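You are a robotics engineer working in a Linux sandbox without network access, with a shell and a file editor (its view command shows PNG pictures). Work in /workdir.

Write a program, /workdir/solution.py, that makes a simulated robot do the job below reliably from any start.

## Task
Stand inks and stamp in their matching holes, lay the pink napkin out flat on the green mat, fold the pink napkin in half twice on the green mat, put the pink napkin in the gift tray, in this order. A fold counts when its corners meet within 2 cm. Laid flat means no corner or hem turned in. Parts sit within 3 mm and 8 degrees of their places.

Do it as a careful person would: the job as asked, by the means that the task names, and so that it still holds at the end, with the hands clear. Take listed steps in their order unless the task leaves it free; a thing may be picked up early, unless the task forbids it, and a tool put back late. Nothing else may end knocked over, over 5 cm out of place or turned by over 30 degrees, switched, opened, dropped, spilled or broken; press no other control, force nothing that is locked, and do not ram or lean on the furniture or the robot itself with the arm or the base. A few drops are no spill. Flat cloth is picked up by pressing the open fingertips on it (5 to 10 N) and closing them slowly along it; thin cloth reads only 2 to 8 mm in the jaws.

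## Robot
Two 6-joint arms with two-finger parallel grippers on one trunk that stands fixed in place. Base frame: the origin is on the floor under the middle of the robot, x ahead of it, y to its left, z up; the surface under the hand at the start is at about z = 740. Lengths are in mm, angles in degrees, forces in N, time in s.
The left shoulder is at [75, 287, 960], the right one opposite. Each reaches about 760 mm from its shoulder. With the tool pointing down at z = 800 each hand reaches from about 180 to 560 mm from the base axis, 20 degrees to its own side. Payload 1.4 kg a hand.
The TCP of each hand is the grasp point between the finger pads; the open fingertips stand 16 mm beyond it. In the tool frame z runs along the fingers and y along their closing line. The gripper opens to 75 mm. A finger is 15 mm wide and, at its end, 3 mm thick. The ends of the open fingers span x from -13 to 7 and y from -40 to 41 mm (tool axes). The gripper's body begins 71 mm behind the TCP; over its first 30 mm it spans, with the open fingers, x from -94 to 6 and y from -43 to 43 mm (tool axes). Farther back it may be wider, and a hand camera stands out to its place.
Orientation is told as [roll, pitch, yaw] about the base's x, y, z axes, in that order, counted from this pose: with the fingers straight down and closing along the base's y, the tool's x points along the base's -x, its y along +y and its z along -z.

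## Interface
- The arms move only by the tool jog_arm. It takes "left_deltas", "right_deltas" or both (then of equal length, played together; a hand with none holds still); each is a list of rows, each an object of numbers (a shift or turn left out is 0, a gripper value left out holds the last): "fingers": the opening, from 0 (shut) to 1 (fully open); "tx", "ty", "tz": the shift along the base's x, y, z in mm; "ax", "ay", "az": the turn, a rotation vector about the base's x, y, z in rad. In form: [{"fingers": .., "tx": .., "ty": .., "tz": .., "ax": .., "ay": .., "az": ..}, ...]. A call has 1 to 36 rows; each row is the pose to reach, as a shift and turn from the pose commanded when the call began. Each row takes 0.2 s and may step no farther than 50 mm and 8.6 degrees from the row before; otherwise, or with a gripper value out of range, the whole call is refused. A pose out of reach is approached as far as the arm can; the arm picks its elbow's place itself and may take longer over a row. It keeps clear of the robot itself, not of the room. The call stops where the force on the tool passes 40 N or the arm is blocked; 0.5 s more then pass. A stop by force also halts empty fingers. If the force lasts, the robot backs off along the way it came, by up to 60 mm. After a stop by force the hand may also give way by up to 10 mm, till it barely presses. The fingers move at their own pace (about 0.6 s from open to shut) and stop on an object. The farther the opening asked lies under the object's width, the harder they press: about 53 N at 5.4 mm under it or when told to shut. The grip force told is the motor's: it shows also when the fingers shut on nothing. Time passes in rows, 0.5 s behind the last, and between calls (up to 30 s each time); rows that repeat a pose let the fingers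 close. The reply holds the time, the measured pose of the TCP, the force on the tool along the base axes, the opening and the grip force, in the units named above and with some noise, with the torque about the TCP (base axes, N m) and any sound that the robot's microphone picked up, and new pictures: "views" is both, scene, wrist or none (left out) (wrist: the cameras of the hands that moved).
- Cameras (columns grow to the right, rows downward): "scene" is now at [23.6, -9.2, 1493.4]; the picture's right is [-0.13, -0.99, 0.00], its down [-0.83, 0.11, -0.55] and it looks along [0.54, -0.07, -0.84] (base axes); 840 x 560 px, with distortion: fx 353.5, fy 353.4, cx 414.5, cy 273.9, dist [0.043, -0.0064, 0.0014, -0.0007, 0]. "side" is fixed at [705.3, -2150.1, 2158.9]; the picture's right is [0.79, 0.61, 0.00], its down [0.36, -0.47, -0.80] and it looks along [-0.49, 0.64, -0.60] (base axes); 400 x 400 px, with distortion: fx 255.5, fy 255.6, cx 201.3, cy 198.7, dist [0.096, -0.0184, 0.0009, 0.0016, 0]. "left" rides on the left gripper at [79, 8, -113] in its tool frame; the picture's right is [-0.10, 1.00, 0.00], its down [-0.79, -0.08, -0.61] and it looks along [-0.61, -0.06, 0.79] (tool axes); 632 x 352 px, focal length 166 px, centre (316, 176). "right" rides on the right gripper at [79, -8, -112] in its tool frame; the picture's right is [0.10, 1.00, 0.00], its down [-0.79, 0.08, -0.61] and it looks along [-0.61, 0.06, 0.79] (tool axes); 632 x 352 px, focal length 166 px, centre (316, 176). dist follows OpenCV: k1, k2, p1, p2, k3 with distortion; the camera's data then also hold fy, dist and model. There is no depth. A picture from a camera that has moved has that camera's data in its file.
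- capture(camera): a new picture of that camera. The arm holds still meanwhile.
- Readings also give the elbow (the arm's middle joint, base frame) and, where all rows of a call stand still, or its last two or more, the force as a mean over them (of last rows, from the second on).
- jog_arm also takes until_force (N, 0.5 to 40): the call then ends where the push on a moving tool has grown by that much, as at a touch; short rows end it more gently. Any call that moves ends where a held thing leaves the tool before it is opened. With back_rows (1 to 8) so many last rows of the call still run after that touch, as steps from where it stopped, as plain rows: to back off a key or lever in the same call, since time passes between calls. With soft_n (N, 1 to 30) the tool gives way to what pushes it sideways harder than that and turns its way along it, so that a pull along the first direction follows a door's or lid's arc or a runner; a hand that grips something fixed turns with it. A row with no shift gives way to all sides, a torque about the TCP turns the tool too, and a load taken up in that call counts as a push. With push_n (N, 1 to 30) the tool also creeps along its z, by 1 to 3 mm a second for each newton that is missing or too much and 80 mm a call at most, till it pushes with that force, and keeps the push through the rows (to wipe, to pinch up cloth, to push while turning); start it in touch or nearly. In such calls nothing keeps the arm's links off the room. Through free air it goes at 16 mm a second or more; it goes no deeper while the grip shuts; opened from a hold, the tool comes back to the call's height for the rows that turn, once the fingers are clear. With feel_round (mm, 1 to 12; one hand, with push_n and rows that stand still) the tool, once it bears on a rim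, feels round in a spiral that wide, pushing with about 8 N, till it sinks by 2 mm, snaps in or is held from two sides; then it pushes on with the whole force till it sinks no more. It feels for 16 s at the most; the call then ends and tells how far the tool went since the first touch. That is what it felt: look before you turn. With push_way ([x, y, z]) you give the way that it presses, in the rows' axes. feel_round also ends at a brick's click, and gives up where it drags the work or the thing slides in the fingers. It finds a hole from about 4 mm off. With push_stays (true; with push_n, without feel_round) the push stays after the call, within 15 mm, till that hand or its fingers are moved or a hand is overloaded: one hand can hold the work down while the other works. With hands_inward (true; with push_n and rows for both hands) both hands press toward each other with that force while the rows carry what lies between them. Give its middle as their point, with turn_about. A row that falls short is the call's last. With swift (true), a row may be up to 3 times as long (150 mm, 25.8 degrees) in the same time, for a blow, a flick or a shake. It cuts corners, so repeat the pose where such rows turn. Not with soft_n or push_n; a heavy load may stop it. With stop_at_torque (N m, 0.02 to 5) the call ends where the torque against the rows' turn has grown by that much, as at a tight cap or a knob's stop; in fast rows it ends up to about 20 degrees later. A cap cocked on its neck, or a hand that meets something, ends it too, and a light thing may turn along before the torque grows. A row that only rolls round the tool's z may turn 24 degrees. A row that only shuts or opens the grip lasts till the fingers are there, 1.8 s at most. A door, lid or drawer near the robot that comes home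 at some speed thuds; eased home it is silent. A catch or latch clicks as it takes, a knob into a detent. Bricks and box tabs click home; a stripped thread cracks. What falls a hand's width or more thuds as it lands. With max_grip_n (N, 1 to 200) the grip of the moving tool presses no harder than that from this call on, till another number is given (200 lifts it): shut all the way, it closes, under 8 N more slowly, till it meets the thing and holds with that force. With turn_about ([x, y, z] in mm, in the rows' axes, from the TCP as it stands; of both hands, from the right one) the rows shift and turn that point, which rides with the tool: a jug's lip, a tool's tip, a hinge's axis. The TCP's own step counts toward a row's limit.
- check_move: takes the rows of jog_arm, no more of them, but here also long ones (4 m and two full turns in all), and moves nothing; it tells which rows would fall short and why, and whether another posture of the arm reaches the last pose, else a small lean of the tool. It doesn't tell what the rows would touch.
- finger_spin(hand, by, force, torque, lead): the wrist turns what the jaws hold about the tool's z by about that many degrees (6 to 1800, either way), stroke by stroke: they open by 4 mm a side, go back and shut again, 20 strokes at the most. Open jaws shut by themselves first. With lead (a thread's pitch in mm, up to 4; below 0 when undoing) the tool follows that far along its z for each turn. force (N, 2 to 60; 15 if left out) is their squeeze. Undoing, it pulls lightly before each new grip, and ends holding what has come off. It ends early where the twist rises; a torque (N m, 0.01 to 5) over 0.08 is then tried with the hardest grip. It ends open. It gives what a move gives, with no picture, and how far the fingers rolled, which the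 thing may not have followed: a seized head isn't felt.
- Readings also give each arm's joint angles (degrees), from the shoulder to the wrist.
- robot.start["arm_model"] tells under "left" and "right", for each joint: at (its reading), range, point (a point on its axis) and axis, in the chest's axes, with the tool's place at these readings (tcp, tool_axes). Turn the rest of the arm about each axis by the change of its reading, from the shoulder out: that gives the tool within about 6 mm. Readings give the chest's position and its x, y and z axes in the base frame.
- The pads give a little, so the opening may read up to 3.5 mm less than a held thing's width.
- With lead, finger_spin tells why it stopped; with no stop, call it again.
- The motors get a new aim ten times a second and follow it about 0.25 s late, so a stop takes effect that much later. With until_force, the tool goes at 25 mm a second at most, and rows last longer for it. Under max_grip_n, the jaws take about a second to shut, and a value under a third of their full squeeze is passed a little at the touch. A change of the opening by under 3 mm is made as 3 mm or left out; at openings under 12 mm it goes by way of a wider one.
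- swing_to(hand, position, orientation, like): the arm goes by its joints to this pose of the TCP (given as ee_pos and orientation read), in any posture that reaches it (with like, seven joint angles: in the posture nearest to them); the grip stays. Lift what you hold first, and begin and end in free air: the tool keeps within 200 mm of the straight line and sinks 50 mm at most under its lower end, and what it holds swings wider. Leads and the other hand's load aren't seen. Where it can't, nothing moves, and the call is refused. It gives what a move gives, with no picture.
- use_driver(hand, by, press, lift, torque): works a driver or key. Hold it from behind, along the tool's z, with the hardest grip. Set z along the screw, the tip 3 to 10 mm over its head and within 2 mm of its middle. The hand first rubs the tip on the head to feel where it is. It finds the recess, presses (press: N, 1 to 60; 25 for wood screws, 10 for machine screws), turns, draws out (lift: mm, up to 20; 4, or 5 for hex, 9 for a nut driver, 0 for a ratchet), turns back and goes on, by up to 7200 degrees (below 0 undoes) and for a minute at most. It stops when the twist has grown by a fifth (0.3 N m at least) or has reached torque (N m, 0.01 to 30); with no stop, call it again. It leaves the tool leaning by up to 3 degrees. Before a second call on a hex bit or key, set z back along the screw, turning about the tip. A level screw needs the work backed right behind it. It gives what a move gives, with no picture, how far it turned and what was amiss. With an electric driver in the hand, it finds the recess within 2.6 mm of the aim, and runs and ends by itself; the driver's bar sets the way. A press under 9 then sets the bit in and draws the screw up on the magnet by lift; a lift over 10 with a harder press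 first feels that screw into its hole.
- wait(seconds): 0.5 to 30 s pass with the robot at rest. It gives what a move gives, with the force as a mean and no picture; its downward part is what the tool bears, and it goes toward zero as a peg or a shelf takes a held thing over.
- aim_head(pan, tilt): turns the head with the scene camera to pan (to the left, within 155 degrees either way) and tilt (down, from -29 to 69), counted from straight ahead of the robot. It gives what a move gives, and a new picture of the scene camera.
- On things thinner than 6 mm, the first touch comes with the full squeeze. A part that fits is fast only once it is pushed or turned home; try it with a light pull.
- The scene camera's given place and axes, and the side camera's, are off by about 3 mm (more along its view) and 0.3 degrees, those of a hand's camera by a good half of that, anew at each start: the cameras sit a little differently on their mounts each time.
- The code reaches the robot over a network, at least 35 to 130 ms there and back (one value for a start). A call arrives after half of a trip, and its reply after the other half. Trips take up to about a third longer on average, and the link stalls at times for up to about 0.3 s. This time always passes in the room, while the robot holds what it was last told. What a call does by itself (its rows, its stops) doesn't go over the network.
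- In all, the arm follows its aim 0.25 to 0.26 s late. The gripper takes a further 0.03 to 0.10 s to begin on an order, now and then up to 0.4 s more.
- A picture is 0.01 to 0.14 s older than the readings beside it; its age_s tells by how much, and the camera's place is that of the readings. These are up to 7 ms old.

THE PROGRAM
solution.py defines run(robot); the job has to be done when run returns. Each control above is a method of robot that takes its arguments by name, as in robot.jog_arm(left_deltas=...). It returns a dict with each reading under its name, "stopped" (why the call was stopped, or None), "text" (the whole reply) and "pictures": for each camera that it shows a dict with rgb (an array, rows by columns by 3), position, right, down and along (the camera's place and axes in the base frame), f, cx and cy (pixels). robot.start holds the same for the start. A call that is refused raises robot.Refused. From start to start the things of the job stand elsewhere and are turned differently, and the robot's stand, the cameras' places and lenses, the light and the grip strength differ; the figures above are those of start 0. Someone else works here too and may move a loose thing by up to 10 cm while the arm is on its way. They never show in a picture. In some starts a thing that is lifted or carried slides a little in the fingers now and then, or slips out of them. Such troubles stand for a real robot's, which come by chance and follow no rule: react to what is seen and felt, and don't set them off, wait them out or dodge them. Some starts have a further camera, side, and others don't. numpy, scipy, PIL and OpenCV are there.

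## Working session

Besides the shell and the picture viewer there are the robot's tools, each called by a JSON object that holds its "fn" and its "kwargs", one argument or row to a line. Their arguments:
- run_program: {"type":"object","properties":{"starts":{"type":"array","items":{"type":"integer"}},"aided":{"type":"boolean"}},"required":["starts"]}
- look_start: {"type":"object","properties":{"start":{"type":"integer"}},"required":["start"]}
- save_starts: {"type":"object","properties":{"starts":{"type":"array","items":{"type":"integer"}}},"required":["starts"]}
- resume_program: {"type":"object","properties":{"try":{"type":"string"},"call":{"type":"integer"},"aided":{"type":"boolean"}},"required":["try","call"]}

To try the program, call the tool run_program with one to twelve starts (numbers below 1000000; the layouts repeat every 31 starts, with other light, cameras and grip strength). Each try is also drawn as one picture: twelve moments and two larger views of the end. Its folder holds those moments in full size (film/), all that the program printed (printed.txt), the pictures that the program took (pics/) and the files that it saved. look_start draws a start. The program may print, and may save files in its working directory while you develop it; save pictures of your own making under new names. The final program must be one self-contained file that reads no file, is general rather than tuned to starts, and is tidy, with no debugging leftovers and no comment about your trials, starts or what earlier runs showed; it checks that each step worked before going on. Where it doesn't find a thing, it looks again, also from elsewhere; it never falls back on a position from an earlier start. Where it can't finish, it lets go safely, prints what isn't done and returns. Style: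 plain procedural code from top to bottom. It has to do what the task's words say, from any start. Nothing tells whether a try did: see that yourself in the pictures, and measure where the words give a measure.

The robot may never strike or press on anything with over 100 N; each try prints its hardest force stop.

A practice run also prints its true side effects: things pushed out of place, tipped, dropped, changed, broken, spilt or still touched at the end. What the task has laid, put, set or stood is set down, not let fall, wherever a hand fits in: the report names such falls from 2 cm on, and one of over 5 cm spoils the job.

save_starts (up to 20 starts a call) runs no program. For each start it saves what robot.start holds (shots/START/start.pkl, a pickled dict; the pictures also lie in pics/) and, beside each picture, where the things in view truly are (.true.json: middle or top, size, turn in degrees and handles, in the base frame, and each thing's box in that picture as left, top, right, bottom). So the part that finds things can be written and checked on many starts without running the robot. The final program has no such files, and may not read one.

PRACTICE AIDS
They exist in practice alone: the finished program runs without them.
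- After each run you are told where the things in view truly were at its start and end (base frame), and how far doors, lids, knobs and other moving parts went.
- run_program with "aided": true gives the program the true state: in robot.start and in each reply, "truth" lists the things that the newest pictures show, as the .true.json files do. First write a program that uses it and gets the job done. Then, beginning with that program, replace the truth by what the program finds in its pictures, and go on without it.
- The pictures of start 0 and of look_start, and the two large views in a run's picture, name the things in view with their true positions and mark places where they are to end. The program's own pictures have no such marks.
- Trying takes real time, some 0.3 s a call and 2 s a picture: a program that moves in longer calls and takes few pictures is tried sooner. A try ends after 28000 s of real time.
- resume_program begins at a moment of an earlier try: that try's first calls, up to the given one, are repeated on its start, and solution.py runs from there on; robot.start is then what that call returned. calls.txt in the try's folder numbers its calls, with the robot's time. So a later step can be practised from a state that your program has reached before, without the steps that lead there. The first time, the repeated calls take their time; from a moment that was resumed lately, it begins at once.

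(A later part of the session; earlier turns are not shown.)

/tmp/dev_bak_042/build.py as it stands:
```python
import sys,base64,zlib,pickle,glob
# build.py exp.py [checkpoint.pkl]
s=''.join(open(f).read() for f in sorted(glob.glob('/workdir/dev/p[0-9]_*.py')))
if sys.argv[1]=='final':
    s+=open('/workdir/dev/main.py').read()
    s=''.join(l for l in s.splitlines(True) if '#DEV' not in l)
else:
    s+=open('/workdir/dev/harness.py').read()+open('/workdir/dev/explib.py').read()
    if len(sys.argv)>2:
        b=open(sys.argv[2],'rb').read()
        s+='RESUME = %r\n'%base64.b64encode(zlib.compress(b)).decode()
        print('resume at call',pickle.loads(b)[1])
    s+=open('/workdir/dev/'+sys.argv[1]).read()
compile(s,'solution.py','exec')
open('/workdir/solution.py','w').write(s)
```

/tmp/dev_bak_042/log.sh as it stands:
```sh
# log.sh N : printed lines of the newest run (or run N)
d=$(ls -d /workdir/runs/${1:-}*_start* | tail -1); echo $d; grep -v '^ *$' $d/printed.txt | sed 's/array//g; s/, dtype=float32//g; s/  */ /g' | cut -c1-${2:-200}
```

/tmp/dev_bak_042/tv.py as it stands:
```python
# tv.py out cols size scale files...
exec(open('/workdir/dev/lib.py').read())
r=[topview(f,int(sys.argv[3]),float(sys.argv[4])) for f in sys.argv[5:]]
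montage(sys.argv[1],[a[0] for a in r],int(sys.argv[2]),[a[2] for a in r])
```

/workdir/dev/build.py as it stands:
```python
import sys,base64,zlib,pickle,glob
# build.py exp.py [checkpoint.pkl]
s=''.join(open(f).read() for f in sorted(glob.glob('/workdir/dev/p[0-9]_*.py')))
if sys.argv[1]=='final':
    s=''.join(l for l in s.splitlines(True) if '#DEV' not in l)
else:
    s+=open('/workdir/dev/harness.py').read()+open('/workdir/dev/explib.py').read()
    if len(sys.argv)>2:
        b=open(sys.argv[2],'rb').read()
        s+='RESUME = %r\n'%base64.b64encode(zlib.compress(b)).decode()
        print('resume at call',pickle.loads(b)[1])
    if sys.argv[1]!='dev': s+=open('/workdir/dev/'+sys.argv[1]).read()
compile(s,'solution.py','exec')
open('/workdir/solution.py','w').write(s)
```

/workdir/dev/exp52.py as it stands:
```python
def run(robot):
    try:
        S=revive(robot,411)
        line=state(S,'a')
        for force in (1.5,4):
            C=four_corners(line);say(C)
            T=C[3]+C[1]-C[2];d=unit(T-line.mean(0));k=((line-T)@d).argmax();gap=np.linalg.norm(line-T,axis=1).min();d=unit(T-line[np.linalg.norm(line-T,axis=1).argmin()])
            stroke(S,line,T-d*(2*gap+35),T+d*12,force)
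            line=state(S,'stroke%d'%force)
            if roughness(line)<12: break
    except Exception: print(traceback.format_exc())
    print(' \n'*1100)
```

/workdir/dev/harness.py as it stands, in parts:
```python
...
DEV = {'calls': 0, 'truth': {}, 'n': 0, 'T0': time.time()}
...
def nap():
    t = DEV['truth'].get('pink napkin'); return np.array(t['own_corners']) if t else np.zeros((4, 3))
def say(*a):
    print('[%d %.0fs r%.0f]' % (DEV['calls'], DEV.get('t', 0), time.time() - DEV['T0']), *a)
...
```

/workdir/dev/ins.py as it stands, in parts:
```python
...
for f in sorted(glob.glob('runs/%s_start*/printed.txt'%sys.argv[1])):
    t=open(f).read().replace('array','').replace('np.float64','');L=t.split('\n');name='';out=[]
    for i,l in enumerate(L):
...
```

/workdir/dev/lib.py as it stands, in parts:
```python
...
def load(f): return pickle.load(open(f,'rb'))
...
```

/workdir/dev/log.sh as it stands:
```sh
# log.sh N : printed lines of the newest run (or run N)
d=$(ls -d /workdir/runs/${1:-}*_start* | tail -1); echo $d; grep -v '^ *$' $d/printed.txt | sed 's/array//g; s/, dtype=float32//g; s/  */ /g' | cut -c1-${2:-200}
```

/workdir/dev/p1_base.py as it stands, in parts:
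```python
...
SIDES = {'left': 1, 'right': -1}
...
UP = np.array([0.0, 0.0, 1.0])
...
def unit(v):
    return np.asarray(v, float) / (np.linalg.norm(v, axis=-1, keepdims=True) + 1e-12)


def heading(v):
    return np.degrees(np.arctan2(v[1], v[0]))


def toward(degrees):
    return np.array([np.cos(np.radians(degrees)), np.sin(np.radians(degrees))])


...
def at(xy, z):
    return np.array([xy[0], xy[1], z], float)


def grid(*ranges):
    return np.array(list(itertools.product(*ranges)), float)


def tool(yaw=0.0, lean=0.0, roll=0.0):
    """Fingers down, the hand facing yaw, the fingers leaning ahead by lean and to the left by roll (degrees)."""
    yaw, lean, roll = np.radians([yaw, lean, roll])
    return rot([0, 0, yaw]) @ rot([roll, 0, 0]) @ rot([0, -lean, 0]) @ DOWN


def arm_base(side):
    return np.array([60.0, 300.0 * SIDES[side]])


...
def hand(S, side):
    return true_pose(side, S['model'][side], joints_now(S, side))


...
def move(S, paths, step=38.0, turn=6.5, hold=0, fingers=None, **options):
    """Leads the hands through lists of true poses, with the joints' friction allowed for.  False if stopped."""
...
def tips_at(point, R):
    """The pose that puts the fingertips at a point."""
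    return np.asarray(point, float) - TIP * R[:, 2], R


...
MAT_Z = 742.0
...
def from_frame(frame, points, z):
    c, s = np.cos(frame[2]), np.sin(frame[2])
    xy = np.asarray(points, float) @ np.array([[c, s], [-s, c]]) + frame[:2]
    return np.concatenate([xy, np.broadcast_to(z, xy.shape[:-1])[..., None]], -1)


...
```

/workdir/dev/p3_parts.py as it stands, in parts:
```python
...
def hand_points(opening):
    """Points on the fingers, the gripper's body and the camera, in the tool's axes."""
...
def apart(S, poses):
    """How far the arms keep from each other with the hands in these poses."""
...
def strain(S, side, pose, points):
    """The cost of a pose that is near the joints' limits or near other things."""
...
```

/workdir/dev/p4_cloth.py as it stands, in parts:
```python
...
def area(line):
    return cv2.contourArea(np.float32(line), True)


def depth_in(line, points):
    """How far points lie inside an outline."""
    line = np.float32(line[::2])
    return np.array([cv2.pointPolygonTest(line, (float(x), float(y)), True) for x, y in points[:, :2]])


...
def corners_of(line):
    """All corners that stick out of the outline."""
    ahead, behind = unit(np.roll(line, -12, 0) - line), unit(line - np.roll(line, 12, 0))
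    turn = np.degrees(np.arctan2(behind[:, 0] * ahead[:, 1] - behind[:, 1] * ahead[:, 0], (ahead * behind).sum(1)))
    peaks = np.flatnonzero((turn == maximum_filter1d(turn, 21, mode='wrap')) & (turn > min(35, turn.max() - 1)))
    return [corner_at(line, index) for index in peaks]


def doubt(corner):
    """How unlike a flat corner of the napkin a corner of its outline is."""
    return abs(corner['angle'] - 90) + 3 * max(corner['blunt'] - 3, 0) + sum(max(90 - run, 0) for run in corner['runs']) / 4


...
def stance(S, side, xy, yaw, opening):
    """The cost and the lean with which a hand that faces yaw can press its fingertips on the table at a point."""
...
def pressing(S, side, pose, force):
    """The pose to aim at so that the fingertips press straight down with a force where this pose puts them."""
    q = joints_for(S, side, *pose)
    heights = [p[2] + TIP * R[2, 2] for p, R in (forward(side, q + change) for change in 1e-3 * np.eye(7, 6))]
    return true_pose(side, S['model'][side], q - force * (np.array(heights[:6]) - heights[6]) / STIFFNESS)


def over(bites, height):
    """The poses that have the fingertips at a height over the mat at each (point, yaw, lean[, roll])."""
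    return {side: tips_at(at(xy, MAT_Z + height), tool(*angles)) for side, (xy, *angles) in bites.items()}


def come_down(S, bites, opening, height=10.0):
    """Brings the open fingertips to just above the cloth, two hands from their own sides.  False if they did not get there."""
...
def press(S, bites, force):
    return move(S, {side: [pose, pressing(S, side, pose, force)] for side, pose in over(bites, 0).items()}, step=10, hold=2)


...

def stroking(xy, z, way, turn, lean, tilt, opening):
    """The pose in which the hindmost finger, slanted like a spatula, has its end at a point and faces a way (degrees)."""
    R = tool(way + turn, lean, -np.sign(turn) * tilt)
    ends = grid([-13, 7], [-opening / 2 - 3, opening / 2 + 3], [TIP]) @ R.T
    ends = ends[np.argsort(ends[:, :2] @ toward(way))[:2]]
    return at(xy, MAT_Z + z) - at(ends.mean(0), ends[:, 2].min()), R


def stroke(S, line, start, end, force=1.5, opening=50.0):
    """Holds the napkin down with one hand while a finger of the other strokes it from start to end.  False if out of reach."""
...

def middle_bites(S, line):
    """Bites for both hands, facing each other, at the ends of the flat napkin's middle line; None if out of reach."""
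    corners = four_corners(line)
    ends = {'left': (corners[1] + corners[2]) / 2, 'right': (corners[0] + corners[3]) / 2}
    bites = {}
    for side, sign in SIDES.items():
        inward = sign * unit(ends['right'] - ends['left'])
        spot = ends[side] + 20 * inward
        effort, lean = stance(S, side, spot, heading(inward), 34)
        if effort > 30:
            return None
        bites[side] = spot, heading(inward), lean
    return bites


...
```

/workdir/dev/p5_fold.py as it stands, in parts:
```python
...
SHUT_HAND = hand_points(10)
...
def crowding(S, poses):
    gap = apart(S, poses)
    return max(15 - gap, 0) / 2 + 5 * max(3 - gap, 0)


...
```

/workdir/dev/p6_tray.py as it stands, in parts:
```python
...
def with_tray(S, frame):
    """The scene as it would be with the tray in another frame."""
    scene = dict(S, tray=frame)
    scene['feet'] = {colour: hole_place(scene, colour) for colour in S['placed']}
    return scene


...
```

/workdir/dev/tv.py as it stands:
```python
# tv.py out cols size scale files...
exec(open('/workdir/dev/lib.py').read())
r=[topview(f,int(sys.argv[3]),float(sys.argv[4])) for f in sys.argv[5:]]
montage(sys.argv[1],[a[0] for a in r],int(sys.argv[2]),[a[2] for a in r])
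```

View /workdir/v.png

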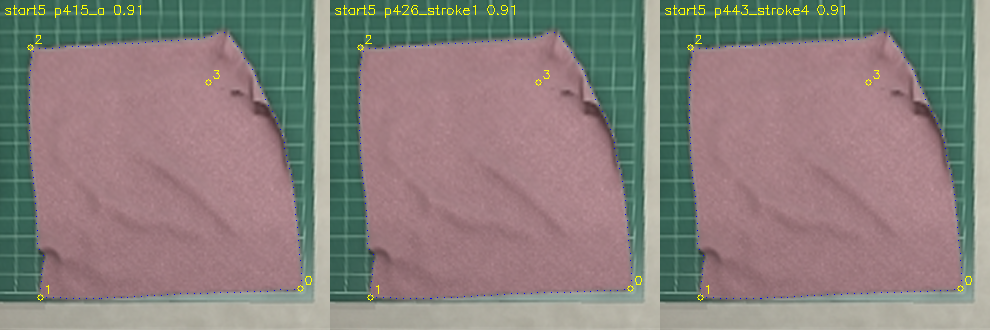

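```bash
cd /workdir; python3 - <<'E'
s=open('dev/p4_cloth.py').read()
old=s[s.index('def stroking('):s.index('def middle_bites(')]
new='''def stroke(S, line, start, end, force=1.5, most=30):
    """Holds the napkin down with one hand while the shut fingers of the other stroke it from start to end."""
    way, best = heading(end - start), (np.inf,)
    behind = start - np.outer(np.arange(60, 400, 20), toward(way))
    for side, other in (('left', 'right'), ('right', 'left')):
        slants = [(way + turn, lean, -np.sign(turn) * tilt) for turn, lean, tilt in grid([-90, 90], range(-12, 37, 6), range(0, most + 1, 10))]
        slants = [(sum(strain(S, side, tips_at(at(xy, MAT_Z), tool(*slant)), SHUT_HAND) for xy in (start, end))
                   - abs(slant[2]) / 3 + abs(slant[1]) / 4, slant) for slant in slants]
        for spot in behind[depth_in(line, behind) > 22][::-2]:
            yaw = heading(spot - arm_base(other))
            effort, lean = stance(S, other, spot, yaw, 10)
            for cost, slant in sorted(slants)[:12]:
                if cost + effort < best[0]:
                    bites = {side: (start, *slant), other: (spot, yaw, lean)}
                    cost += effort + max(30 - min(apart(S, over(bites, z)) for z in (0, 70)), 0)
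                    best = min(best, (cost, side, other, bites), key=lambda entry: entry[0])
    say('stroke', start, end, best)  #DEV
    if best[0] > 60:
        return False
    _, side, other, bites = best
    if come_down(S, bites, 0) and press(S, {other: bites[other]}, 10) and press(S, {side: bites[side]}, force):
        for share in (0.25, 0.5, 0.75, 1):
            pose = tips_at(at(start + share * (end - start), MAT_Z + 2), tool(*bites[side][1:]))
            move(S, {side: pressing(S, side, pose, force)}, step=8)
            say('stroked', share, hand(S, side)[0] - pose[0], S['reply'][side + '_force'], nap().astype(int).tolist())  #DEV
    lifted = {side: hand(S, side) for side in SIDES}
    move(S, {side: [(p + UP * 3, R), (p + UP * 50, R)] for side, (p, R) in lifted.items()}, step=18)
    return True


'''
s=s.replace(old,new)
open('dev/p4_cloth.py','w').write(s)
E
sed -i 's/stroke(S,line,T-d\*(2\*gap+35),T+d\*12,force)/stroke(S,line,T-d*(2*gap+5),T+d*5,force)/' dev/exp52.py
python3 dev/build.py exp52.py runs/070_start5/ck_parts.pkl; python3 dev/mock.py runs/070_start5/ck_parts.pkl runs/070_start5/p411_head_spread.pkl | grep -v '^ *$' | sed 's/np.float64//g; s/array//g'| cut -c1-250|sed -n 7,8p
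```

```text
resume at call 317
[415 0s r0] stroke [479.3  24.1] [555.9 -93.8] ((5.259783490871905), 'right', 'left', {'right': (([479.3,  24.1]), (32.98815292624048), (36.0), (-20.0)), 'left': (([370.4, 191.9]), (-19.204253488439207), 3)})
[425 16s r0] stroked 0.25 [-4.  -2.5  2.3] [0, 0, 0] [[539, -14, 743], [517, -111, 741], [622, -247, 741], [688, -46, 741]]
```

{"fn": "resume_program", "kwargs": {
  "try": "070_start5",
  "call": 411,
  "aided": true
}}

```text
start 5: the program ran to its end; ended at 684 s after 36 calls; force stops 0; side effects: none; picture: runs/081_start5/film.png
truly, at the start (base frame, mm): gift tray middle [440.0, 441.0, 754.0], turned -171.0 degrees; blue ink bottle middle [275.0, -201.0, 769.0], turned -77.0 degrees; red ink bottle middle [406.0, -221.0, 769.0], turned -121.0 degrees; yellow ink bottle middle [370.0, -312.0, 769.0], turned 100.0 degrees; green ink bottle middle [299.0, -318.0, 769.0], turned 144.0 degrees; snowflake stamp middle [328.0, -230.0, 767.0], turned -169.0 degrees; pink napkin middle [574.0, -107.0, 759.0], its own corners [[539.0, -14.0, 743.0], [517.0, -111.0, 741.0], [622.0, -247.0, 741.0], [688.0, -46.0, 741.0]], 35% lying open; green mat top [425.0, 100.0, 742.0], turned -90.0 degrees; gift tray top [445.0, 410.0, 745.0], turned -171.0 degrees; green album page middle [346.0, -415.0, 755.0], turned -87.0 degrees; purple album page middle [432.0, -415.0, 755.0], turned -88.0 degrees; ribbed drying rest middle [435.0, -415.0, 746.0], turned -90.0 degrees; red album page middle [518.0, -415.0, 755.0], turned -91.0 degrees
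truly, at the end (base frame, mm): gift tray middle [432.0, 435.0, 754.0], turned -169.0 degrees; blue ink bottle middle [492.0, 554.0, 773.0], turned 52.0 degrees; red ink bottle middle [454.0, 547.0, 773.0], turned -9.0 degrees; yellow ink bottle middle [415.0, 540.0, 773.0], turned -141.0 degrees; green ink bottle middle [377.0, 533.0, 773.0], turned -102.0 degrees; snowflake stamp middle [337.0, 525.0, 771.0], turned -75.0 degrees; pink napkin middle [426.0, 45.0, 744.0], its own corners [[299.0, -106.0, 749.0], [267.0, 195.0, 744.0], [550.0, 199.0, 745.0], [587.0, -95.0, 754.0]], 87% lying open; green mat top [425.0, 100.0, 742.0], turned -90.0 degrees; gift tray top [438.0, 404.0, 745.0], turned -169.0 degrees; green album page middle [346.0, -415.0, 755.0], turned -87.0 degrees; purple album page middle [432.0, -415.0, 755.0], turned -88.0 degrees; white album page middle [346.0, -553.0, 755.0], turned -89.0 degrees; ribbed drying rest middle [435.0, -415.0, 746.0], turned -90.0 degrees; album front cover middle [436.0, -553.0, 756.0], turned -92.0 degrees; ribbed drying rest middle [435.0, -553.0, 746.0], turned -90.0 degrees
 [-12.7, -4.0, 7.8] [[311, -114, 749], [268, 192, 744], [549, 199, 745], [576, -74, 757]]
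[447 684s r79] stroke4 open 0.87 top 762.0 [[299, -106, 749], [267, 195, 744], [550, 199, 745], [587, -95, 754]] 
[447 684s r79] STATE stroke4 area 0.890 rough 34.5 depth [-2. -2. -7. -3.] z [ 7.  2.  3. 12.]
```

```bash
cd /workdir; sh dev/log.sh '' 300| sed 's/np.float64//g' | grep -v '^ *\[ ' ; d=$(ls -d runs/*_start* | tail -1); python3 dev/tv.py v.png 3 330 1.2 $d/p*_head_{a,stroke*}.pkl
```

```text
/workdir/runs/081_start5
[415 631s r5] a open 0.91 top 767.0 [[250, -93, 749], [240, 219, 744], [540, 231, 744], [498, 17, 747]] 
[415 631s r5] STATE a area 0.925 rough 26.4 depth [-2. -3. -6. 52.] z [7. 2. 2. 5.]
[415 631s r5] [[ 555.1 -36. ]
[415 631s r5] stroke [478.6 24.3] [556.4 -94.1] ((5.8743563533974825), 'right', 'left', {'right': (([478.6, 24.3]), (33.3062540864613), (36.0), (-20.0)), 'left': (([368.8, 191.5]), (-19.367700974709926), 3)})
[425 648s r24] stroked 0.25 [-4. 12.3 2.3] [5.4, 9.7, -1.1] [[261, -90, 749], [239, 208, 744], [535, 223, 745], [507, 6, 755]]
[426 650s r28] stroked 0.5 [-4. 14. 1.8] [5.6, 8.0, -0.8] [[266, -87, 749], [240, 204, 744], [535, 216, 746], [517, -19, 758]]
[427 651s r32] stroked 0.75 [-9.5 33.4 1.8] [0.4, 9.1, 2.4] [[280, -85, 749], [240, 196, 744], [535, 206, 747], [530, -29, 758]]
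[428 653s r36] stroked 1 [-2.4 18.6 1. ] [-8.3, -2.3, 5.3] [[284, -90, 749], [240, 194, 744], [539, 205, 745], [546, -63, 756]]
[431 658s r44] stroke1 open 0.87 top 767.0 [[283, -97, 749], [248, 192, 744], [545, 205, 745], [553, -68, 767]] 
[431 658s r44] STATE stroke1 area 0.890 rough 34.3 depth [-3. -3. -7. 14.] z [ 7. 2. 3. 25.]
[431 658s r44] [[588.1 -97.3]
 [535.8 204.4]
 [251.3 203.5]
 [291.3 -95.6]]
[431 658s r44] stroke [542. -72.4] [579.9 -97.5] ((-7.865654603355375), 'right', 'left', {'right': (([542. , -72.4]), (56.517150844205936), (0.0), (-30.0)), 'left': (([291.8, 93.1]), (-41.75168958431207), 3)})
[441 675s r65] stroked 0.25 [-10.9 5.6 -2.4] [-13.3, -6.7, 8.5] [[283, -97, 749], [248, 192, 744], [545, 205, 745], [546, -64, 757]]
[442 676s r67] stroked 0.5 [-8.2 6.9 -2.2] [-13.8, -6.9, 7.8] [[291, -112, 749], [257, 193, 744], [547, 203, 745], [558, -69, 757]]
[443 677s r69] stroked 0.75 [-9.6 9.9 -1.8] [-15.4, -6.4, 7.8] [[299, -116, 749], [263, 193, 744], [548, 201, 745], [565, -71, 756]]
[444 678s r71] stroked 1 [-8.4 12.5 -1.8] [-12.7, -4.0, 7.8] [[311, -114, 749], [268, 192, 744], [549, 199, 745], [576, -74, 757]]
[447 684s r79] stroke4 open 0.87 top 762.0 [[299, -106, 749], [267, 195, 744], [550, 199, 745], [587, -95, 754]] 
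[447 684s r79] STATE stroke4 area 0.890 rough 34.5 depth [-2. -2. -7. -3.] z [ 7. 2. 3. 12.]
```

View /workdir/v.png

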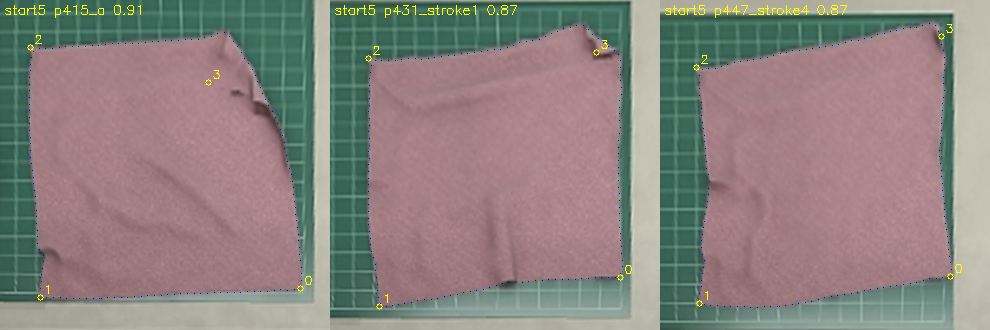

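```bash
cd /workdir; cat > dev/t31.py <<'E'
exec(open('/workdir/dev/lib.py').read())
data=[]
for f in sorted(glob.glob('runs/070*/p*_head_*.pkl')+glob.glob('runs/024*/p*_head_*.pkl')+glob.glob('runs/053*/p*_head_*.pkl')):
    tag=f.split('_')[-1][:-4]
    if tag not in('chord','open','spread','kite',''): continue
    pic,T,H,W,mat=load(f)
    if pic.get('line') is None: continue
    line=pic['line'];off=mat[:2]-T['green mat_top']['top'][:2];C=np.array(T['pink napkin']['own_corners']);C[:,:2]+=off
    if data and np.abs(data[-1][3]-C).max()<6: continue
    data.append((f,tag,line,C,H['right'][0],mat))
pickle.dump(data,open('/tmp/states.pkl','wb'));print(len(data))
E
python3 dev/t31.py; cat > dev/t32.py <<'E'
exec(open('/workdir/dev/lib.py').read())
data=load('/tmp/states.pkl');rows=[]
for n,(f,tag,line,C,h,mat) in enumerate(data):
    a=area(line)/312**2
    if a>0.8 or tag=='kite': continue
    cs=corners_of(line)
    for first,second in itertools.permutations(cs,2):
        chord=second['tip']-first['tip'];L=np.linalg.norm(chord)
        stretch=np.roll(line,-first['index'],0)[:(second['index']-first['index'])%len(line)]
        if len(stretch)<20 or len(stretch)>230: continue
        off=(stretch-first['tip'])@unit([chord[1],-chord[0]])
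        d=[np.linalg.norm(C[:,:2]-c['tip'],axis=1) for c in (first,second)]
        ok=max(d[0].min(),d[1].min())<30 and (d[0].argmin()-d[1].argmin())%2==1
        rows.append((n,a,ok,doubt(first),doubt(second),L,2*len(stretch),off.max(),-off.min(),first['angle'],second['angle'],first['blunt'],second['blunt'],min(first['runs']),min(second['runs']),abs(chord[1])/L,tag=='' ))
R=np.array(rows,float);np.save('/tmp/pairs.npy',R);print(R.shape,len(set(R[:,0])),'with true pair',len(set(R[R[:,2]>0,0])))
def ev(name,cost):
    best=[np.flatnonzero(R[:,0]==n)[cost[R[:,0]==n].argmin()] for n in set(R[:,0])];c=cost[best];o=R[best,2]
    print(name,[(t,int(((c<t)&(c>=l)).sum()),int(o[(c<t)&(c>=l)].sum())) for l,t in zip((0,30,45,60,75,90,120),(30,45,60,75,90,120,999))])
n,a,ok,d1,d2,L,arc,out,inn,a1,a2,b1,b2,r1,r2,ny,_=R.T
old=d1+d2+abs(L-312)+2*np.maximum(np.maximum(out,inn)-5,0)
ev('old',old+1e3*(ny<0.7));ev('any',old)
for name,v in (('L',L),('arc',arc),('out',out),('in',inn),('angle',a1),('blunt',b1),('run',r1),('area',100*a)): print(name,np.percentile(v[ok>0],[5,25,50,75,95]),np.percentile(v[ok==0],[5,25,50,75,95]))
new=(d1+d2)/2+abs(arc-312)*.7+abs(L-305)*.3+np.maximum(out-8,0)+np.maximum(inn-15,0)/2
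ev('new',new)
E
python3 dev/t32.py
```

```text
580
(2927, 17) 254 with true pair 189
old [(30, 15, 14), (45, 7, 7), (60, 23, 21), (75, 23, 16), (90, 26, 17), (120, 49, 22), (999, 111, 13)]
any [(30, 18, 17), (45, 7, 7), (60, 29, 26), (75, 30, 19), (90, 28, 19), (120, 46, 20), (999, 96, 13)]
L [ 96.1 199.  255.8 289.3 311. ] [ 51.7 142.  225.2 273.3 342.8]
arc [128.4 220.  274.  300.  329.2] [ 54. 176. 268. 354. 442.]
out [-1.   4.6 11.9 29.2 74.6] [ -0.2   4.1  30.4  74.9 132.1]
in [-0.   2.2  4.  10.2 33.4] [-1.4  0.5  2.9  7.8 24.5]
angle [ 57.8  86.8  93.4 106.9 155. ] [ 54.1  91.3 109.7 129.4 161.5]
blunt [0.  1.6 3.7 5.  8.5] [0.  0.  2.3 4.3 8.4]
run [ 44.   44.   58.  112.  190.8] [ 44.  44.  44.  58. 132.]
area [24.5 33.8 58.3 68.6 78.5] [19.1 27.6 41.2 62.1 76.3]
new [(30, 42, 38), (45, 47, 41), (60, 32, 16), (75, 49, 15), (90, 33, 5), (120, 33, 3), (999, 18, 3)]
```

```bash
cd /workdir; cat > dev/t33.py <<'E'
exec(open('/workdir/dev/lib.py').read())
from scipy.optimize import minimize
R=np.load('/tmp/pairs.npy');R=R[R[:,5]>150]
n,a,ok,d1,d2,L,arc,out,inn,a1,a2,b1,b2,r1,r2,ny,first=R.T
P=lambda v:np.maximum(v,0)
F={'angle':np.abs(a1-90)+np.abs(a2-90),'blunt':P(b1-3)+P(b2-3),'runs':P(90-r1)+P(90-r2),'arc+':P(arc-305),'arc-':P(305-arc),'L-':P(300-L),'L+':P(L-315),'out':out,'in':inn,'area':100*(1-a)}
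X=np.array(list(F.values())).T
def loss(w): z=w[0]-X@w[1:]/10;return np.sum(np.logaddexp(0,z)-ok*z)
w=minimize(loss,np.r_[3,np.full(len(F),.2)]).x;print(round(w[0],2),{k:round(float(v),2) for k,v in zip(F,w[1:])})
def ev(name,cost,edges):
  for nm,m in (('area<.45',a<.45),('>.45',a>=.45)):
    best=[np.flatnonzero(n==k)[cost[n==k].argmin()] for k in set(n[m])];c=cost[best];o=ok[best]
    print(name,nm,[(t,int(((c<t)&(c>=l)).sum()),int(o[(c<t)&(c>=l)].sum())) for l,t in zip((-99,)+edges,edges+(999,))])
ev('fit',X@w[1:]-10*w[0],(-20,-10,0,10,20))
c=(d1+d2)/2+F['arc+']+0.3*F['arc-']+0.5*P(out)+0.5*inn+F['L+']
ev('simple',c,(25,35,45,55,65,80))
E
python3 dev/t33.py
```

```text
1.14 {'angle': 0.13, 'blunt': -0.46, 'runs': 0.12, 'arc+': 0.04, 'arc-': 0.11, 'L-': 0.01, 'L+': 4.45, 'out': 0.23, 'in': 0.03, 'area': 0.04}
fit area<.45 [(-20, 0, 0), (-10, 0, 0), (0, 3, 1), (10, 29, 4), (20, 48, 12), (999, 14, 0)]
fit >.45 [(-20, 0, 0), (-10, 1, 1), (0, 79, 60), (10, 74, 47), (20, 5, 2), (999, 1, 0)]
simple area<.45 [(25, 0, 0), (35, 1, 1), (45, 7, 2), (55, 19, 2), (65, 20, 6), (80, 28, 5), (999, 19, 2)]
simple >.45 [(25, 50, 45), (35, 54, 38), (45, 37, 22), (55, 13, 8), (65, 3, 1), (80, 2, 0), (999, 1, 0)]
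```

```bash
cd /workdir; sh dev/log.sh 078 260 | sed 's/np.float64//g'; sh dev/log.sh 077 260 | sed 's/np.float64//g' | tail -16;  python3 dev/tv.py v.png 3 330 1.3 runs/078_start2/p*_head_{flat,fold1,fold2}.pkl
```

```text
/workdir/runs/078_start2
[382 603s r4] flat open 0.98 top 749.0 [[584, 23, 743], [274, 24, 747], [266, -281, 748], [581, -290, 749]] 
[382 603s r6] fold 17 [ 429.8 -132.1 -0.2] [419.8 5.5 -45. ] {'left': [136.0, -80.0, 1.0], 'right': [-136.0, 90.0, 1.0]}
[382 603s r6] before [[153, -157, -163, 152], [156, 156, -149, -157]] [1 5 6 7] [24.0, 24.2]
[390 621s r19] centred left 155.6 159.4
[391 622s r20] centred right 162.9 154.9
stopped: stopped in row 9 (right hand): the held thing left the tool; the commanded pose is now the measured one
[404 643s r62] pinch [('l', [428, 4, -80, 1]), ('r', [425, -268, 90, 1])] [[[2, 0], [1, 3]], [[1, 0], [1, 0]]] [1.5, 1.5]
[404 643s r62] pinched [[133, -139, -142, 129], [154, 156, -150, -156]] [1 5 5 7] [1.5, 1.5]
[407 649s r79] hanging [[216, 208, 204, 215], [151, 150, -150, -151]] [19 11 17 23] [1.8, 1.8]
[409 653s r92] laid [[139, 140, 143, 140], [153, 156, -157, -160]] [ 0 -1 1 8] [1.8, 1.8]
[416 664s r107] fold1 open 0.51 top 750.0 [[627, 15, 742], [629, 16, 741], [410, -206, 743], [406, -206, 749]] 
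[416 664s r107] JUDGE fold1 [ 2 7 311 312 309 314] rect [159 319] area 220 sides [315 151 317 157] [[139, 140, 142, 139], [153, 156, -156, -159]] [ 0 -1 1 7]
[416 664s r107] checkpoint once
[416 664s r107] fold 22 [463.3 -42.7 45.3] [380. -59.5 -10. ] {'left': [57.0, -90.0, 36.0], 'right': [-57.0, 84.0, 12.0]}
[416 664s r107] before [[156, 159, -153, -156], [-75, -76, -77, -74]] [ 0 -1 1 7] [25.5, 25.7]
[424 680s r117] centred left 161.8 165.2
[425 681s r118] centred right 159.5 159.1
stopped: stopped in row 11 (right hand): the held thing left the tool; the commanded pose is now the measured one
[438 712s r204] pinch [('l', [422, -4, -45, 36]), ('r', [504, -83, 129, 12])] [[[-6, 2], [0, 2]], [[2, 0], [1, 2]]] [2.4, 2.6]
[438 712s r204] pinched [[122, 132, -124, -125], [-70, -67, -75, -71]] [1 1 2 9] [2.4, 2.6]
[441 719s r232] hanging [[225, 228, 205, 200], [-71, -64, -80, -73]] [22 8 20 22] [2.4, 2.9]
[443 722s r255] laid [[128, 142, 127, 125], [-66, -56, -75, -74]] [2 1 1 1] [2.4, 2.9]
[450 733s r272] fold2 open 0.27 top 760.0 [[495, -147, 744], [510, -140, 743], [492, -156, 743], [490, -154, 743]] 
[450 733s r272] JUDGE fold2 [16 2 24 8 9 24] rect [161 163] area 159 sides [161 162 156 159] [[128, 142, 127, 125], [-66, -56, -75, -73]] [2 1 1 1]
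[450 733s r272] checkpoint twice
[390 626s r23] centred right 162.7 154.8
stopped: stopped in row 9 (left hand): the held thing left the tool; the commanded pose is now the measured one
[403 646s r58] pinch [('l', [428, 4, -80, 1]), ('r', [425, -268, 90, 1])] [[[1, 0], [3, 4]], [[-1, -2], [-1, 1]]] [1.8, 1.8]
[403 646s r58] pinched [[132, -139, -141, 131], [155, 156, -152, -158]] [1 5 5 7] [1.8, 1.8]
[406 653s r80] hanging [[226, 226, 209, 223], [160, 158, -149, -148]] [33 25 13 18] [1.8, 1.8]
[408 657s r94] laid [[136, 140, 144, 142], [155, 157, -157, -158]] [ 0 -1 1 8] [1.8, 1.8]
[415 668s r111] fold1 open 0.5 top 751.0 [[626, 18, 742], [630, 17, 741], [411, -208, 743], [409, -207, 750]] 
[415 668s r111] JUDGE fold1 [ 4 7 313 312 311 314] rect [159 319] area 220 sides [314 147 318 159] [[136, 140, 144, 142], [155, 157, -157, -158]] [ 0 -1 1 8]
[415 668s r111] checkpoint once
[415 668s r112] fold 11 [464.1 -43.1 46.4] [360. -59.5 -20. ] {'left': [57.0, -90.0, 22.0], 'right': [-57.0, 82.0, 19.0]}
[415 668s r112] before [[156, 158, -156, -156], [-74, -78, -75, -73]] [ 0 -1 1 8] [25.5, 25.7]
NOTE 417 ['right hand out of reach, approached as far as the arm can: row 23 (row 23: the arm would meet the other arm; short by 23.0 mm and 6.0 degrees)']
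NOTE 419 ['right hand out of reach, approached as far as the arm can: row 2 (row 2: the arm would meet the other arm; short by 7.0 mm and 1.0 degrees)']
[422 686s r124] fold2 open 0.5 top 751.0 [[626, 18, 742], [630, 17, 741], [411, -208, 743], [409, -207, 750]] 
[422 686s r124] JUDGE fold2 [ 4 7 313 312 311 314] rect [159 319] area 220 sides [314 148 318 159] [[223, 227, 98, 96], [164, 165, -122, -121]] [ 0 -1 1 8]
[422 686s r124] checkpoint twice
```

View /workdir/v.png

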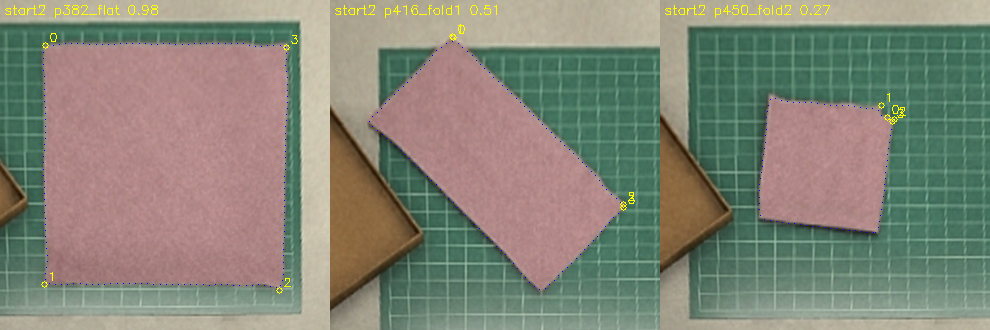

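```bash
cd /workdir; cat > dev/t34.py <<'E'
exec(open('/workdir/dev/lib.py').read())
S0=load('/workdir/runs/045_start2/ck_twice.pkl')[0]
S=dict(S0,mat=np.array([475,100,0.]),model={s:np.zeros(15) for s in SIDES});S=with_tray(S,np.array([450,500,np.pi]))
points=hand_points(70)
def second(c,turn):
    start=np.r_[c,np.radians(turn+90)];best=(999,)
    P=lambda side,aside,t,lean,z:tips_at(from_frame(start,[0,aside],MAT_Z+z),tool(np.degrees(start[2])+t,lean))
    Ls=[(l,max(strain(S,'left',P('left',58,-90,l,z),points) for z in(-6,50))) for l in range(16,41,4)]
    Rs=[(r,t,max(strain(S,'right',P('right',-58,t,r,z),points) for z in(-6,50))) for r in range(0,33,4) for t in(90,84,78)]
    for r,t,b in Rs:
        for l,a in Ls:
            cost=a+b+(l+r)/4+(90-t)/3
            if cost<best[0]:
                cost+=crowding(S,{'left':P('left',58,-90,l,-6),'right':P('right',-58,t,r,-6)});best=min(best,(cost,l,r,t))
    return best
for turn in (-40,-50,-60):
    print('turn',turn,'x->',list(range(380,541,20)))
    for y in range(80,-121,-40):
        print('%5d'%y,' '.join('%13s'%('-' if b[0]>200 else '%d:%d/%d/%d'%b) for b in [second(np.array([x,y]),turn) for x in range(380,541,20)]))
E
python3 dev/t34.py
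```

```text
turn -40 x-> [380, 400, 420, 440, 460, 480, 500, 520, 540]
   80    10:40/0/90    10:40/0/90    12:40/0/90             -             -             -             -             -             -
   40    10:40/0/90    10:40/0/90    10:40/0/90    10:40/0/90             -             -             -             -             -
    0    10:40/0/90    10:40/0/90    10:40/0/90    10:40/0/90    11:40/0/90    12:40/0/90             -             -             -
  -40    10:40/0/90    11:40/0/90    12:40/0/84    12:40/0/84    12:40/0/84    12:40/0/84    13:40/0/84             -             -
  -80    11:36/0/84    12:40/0/84    13:40/0/84    13:36/0/78    14:40/0/78    14:40/0/78    14:40/0/78    16:40/0/78             -
 -120    13:36/0/78    14:40/0/78    14:40/0/78    15:40/0/78    15:40/0/78    16:40/0/78    16:40/0/78    17:40/0/78             -
turn -50 x-> [380, 400, 420, 440, 460, 480, 500, 520, 540]
   80    10:40/0/90    10:40/0/90    11:40/0/90   18:20/32/78             -             -             -             -             -
   40    10:40/0/90    10:40/0/90    10:40/0/90    10:40/0/90    12:40/0/90             -             -             -             -
    0    10:40/0/90    10:40/0/90    10:40/0/90    10:40/0/90    10:40/0/90    10:40/0/90             -             -             -
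  -40    10:40/0/90    10:40/0/90    10:40/0/90    10:40/0/90    10:40/0/90    10:40/0/90    10:40/0/90             -             -
  -80    10:40/0/90    10:40/0/90    10:40/0/90    10:40/0/90    10:40/0/90    11:40/0/90    11:40/0/90    11:36/0/84             -
 -120    10:40/0/90    11:40/0/90    12:40/0/84    12:40/0/84    12:40/0/84    12:40/0/84    12:40/0/84    13:40/0/84    13:40/0/84
turn -60 x-> [380, 400, 420, 440, 460, 480, 500, 520, 540]
   80    10:40/0/90    10:40/0/90    10:40/0/90   13:36/16/90   16:20/32/84             -             -             -             -
   40    10:40/0/90    10:40/0/90    10:40/0/90    10:40/0/90    11:40/0/90   17:28/24/78             -             -             -
    0    10:40/0/90    10:40/0/90    10:40/0/90    10:40/0/90    10:40/0/90    10:40/0/90   17:20/32/78             -             -
  -40    10:40/0/90    10:40/0/90    10:40/0/90    10:40/0/90    10:40/0/90    10:40/0/90    10:40/0/90             -             -
  -80    10:40/0/90    10:40/0/90    10:40/0/90    10:40/0/90    10:40/0/90    10:40/0/90    10:40/0/90    10:40/0/90             -
 -120    10:40/0/90    10:40/0/90    10:40/0/90    10:40/0/90    10:40/0/90    10:40/0/90    10:40/0/90    10:40/0/90    10:40/0/90
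```

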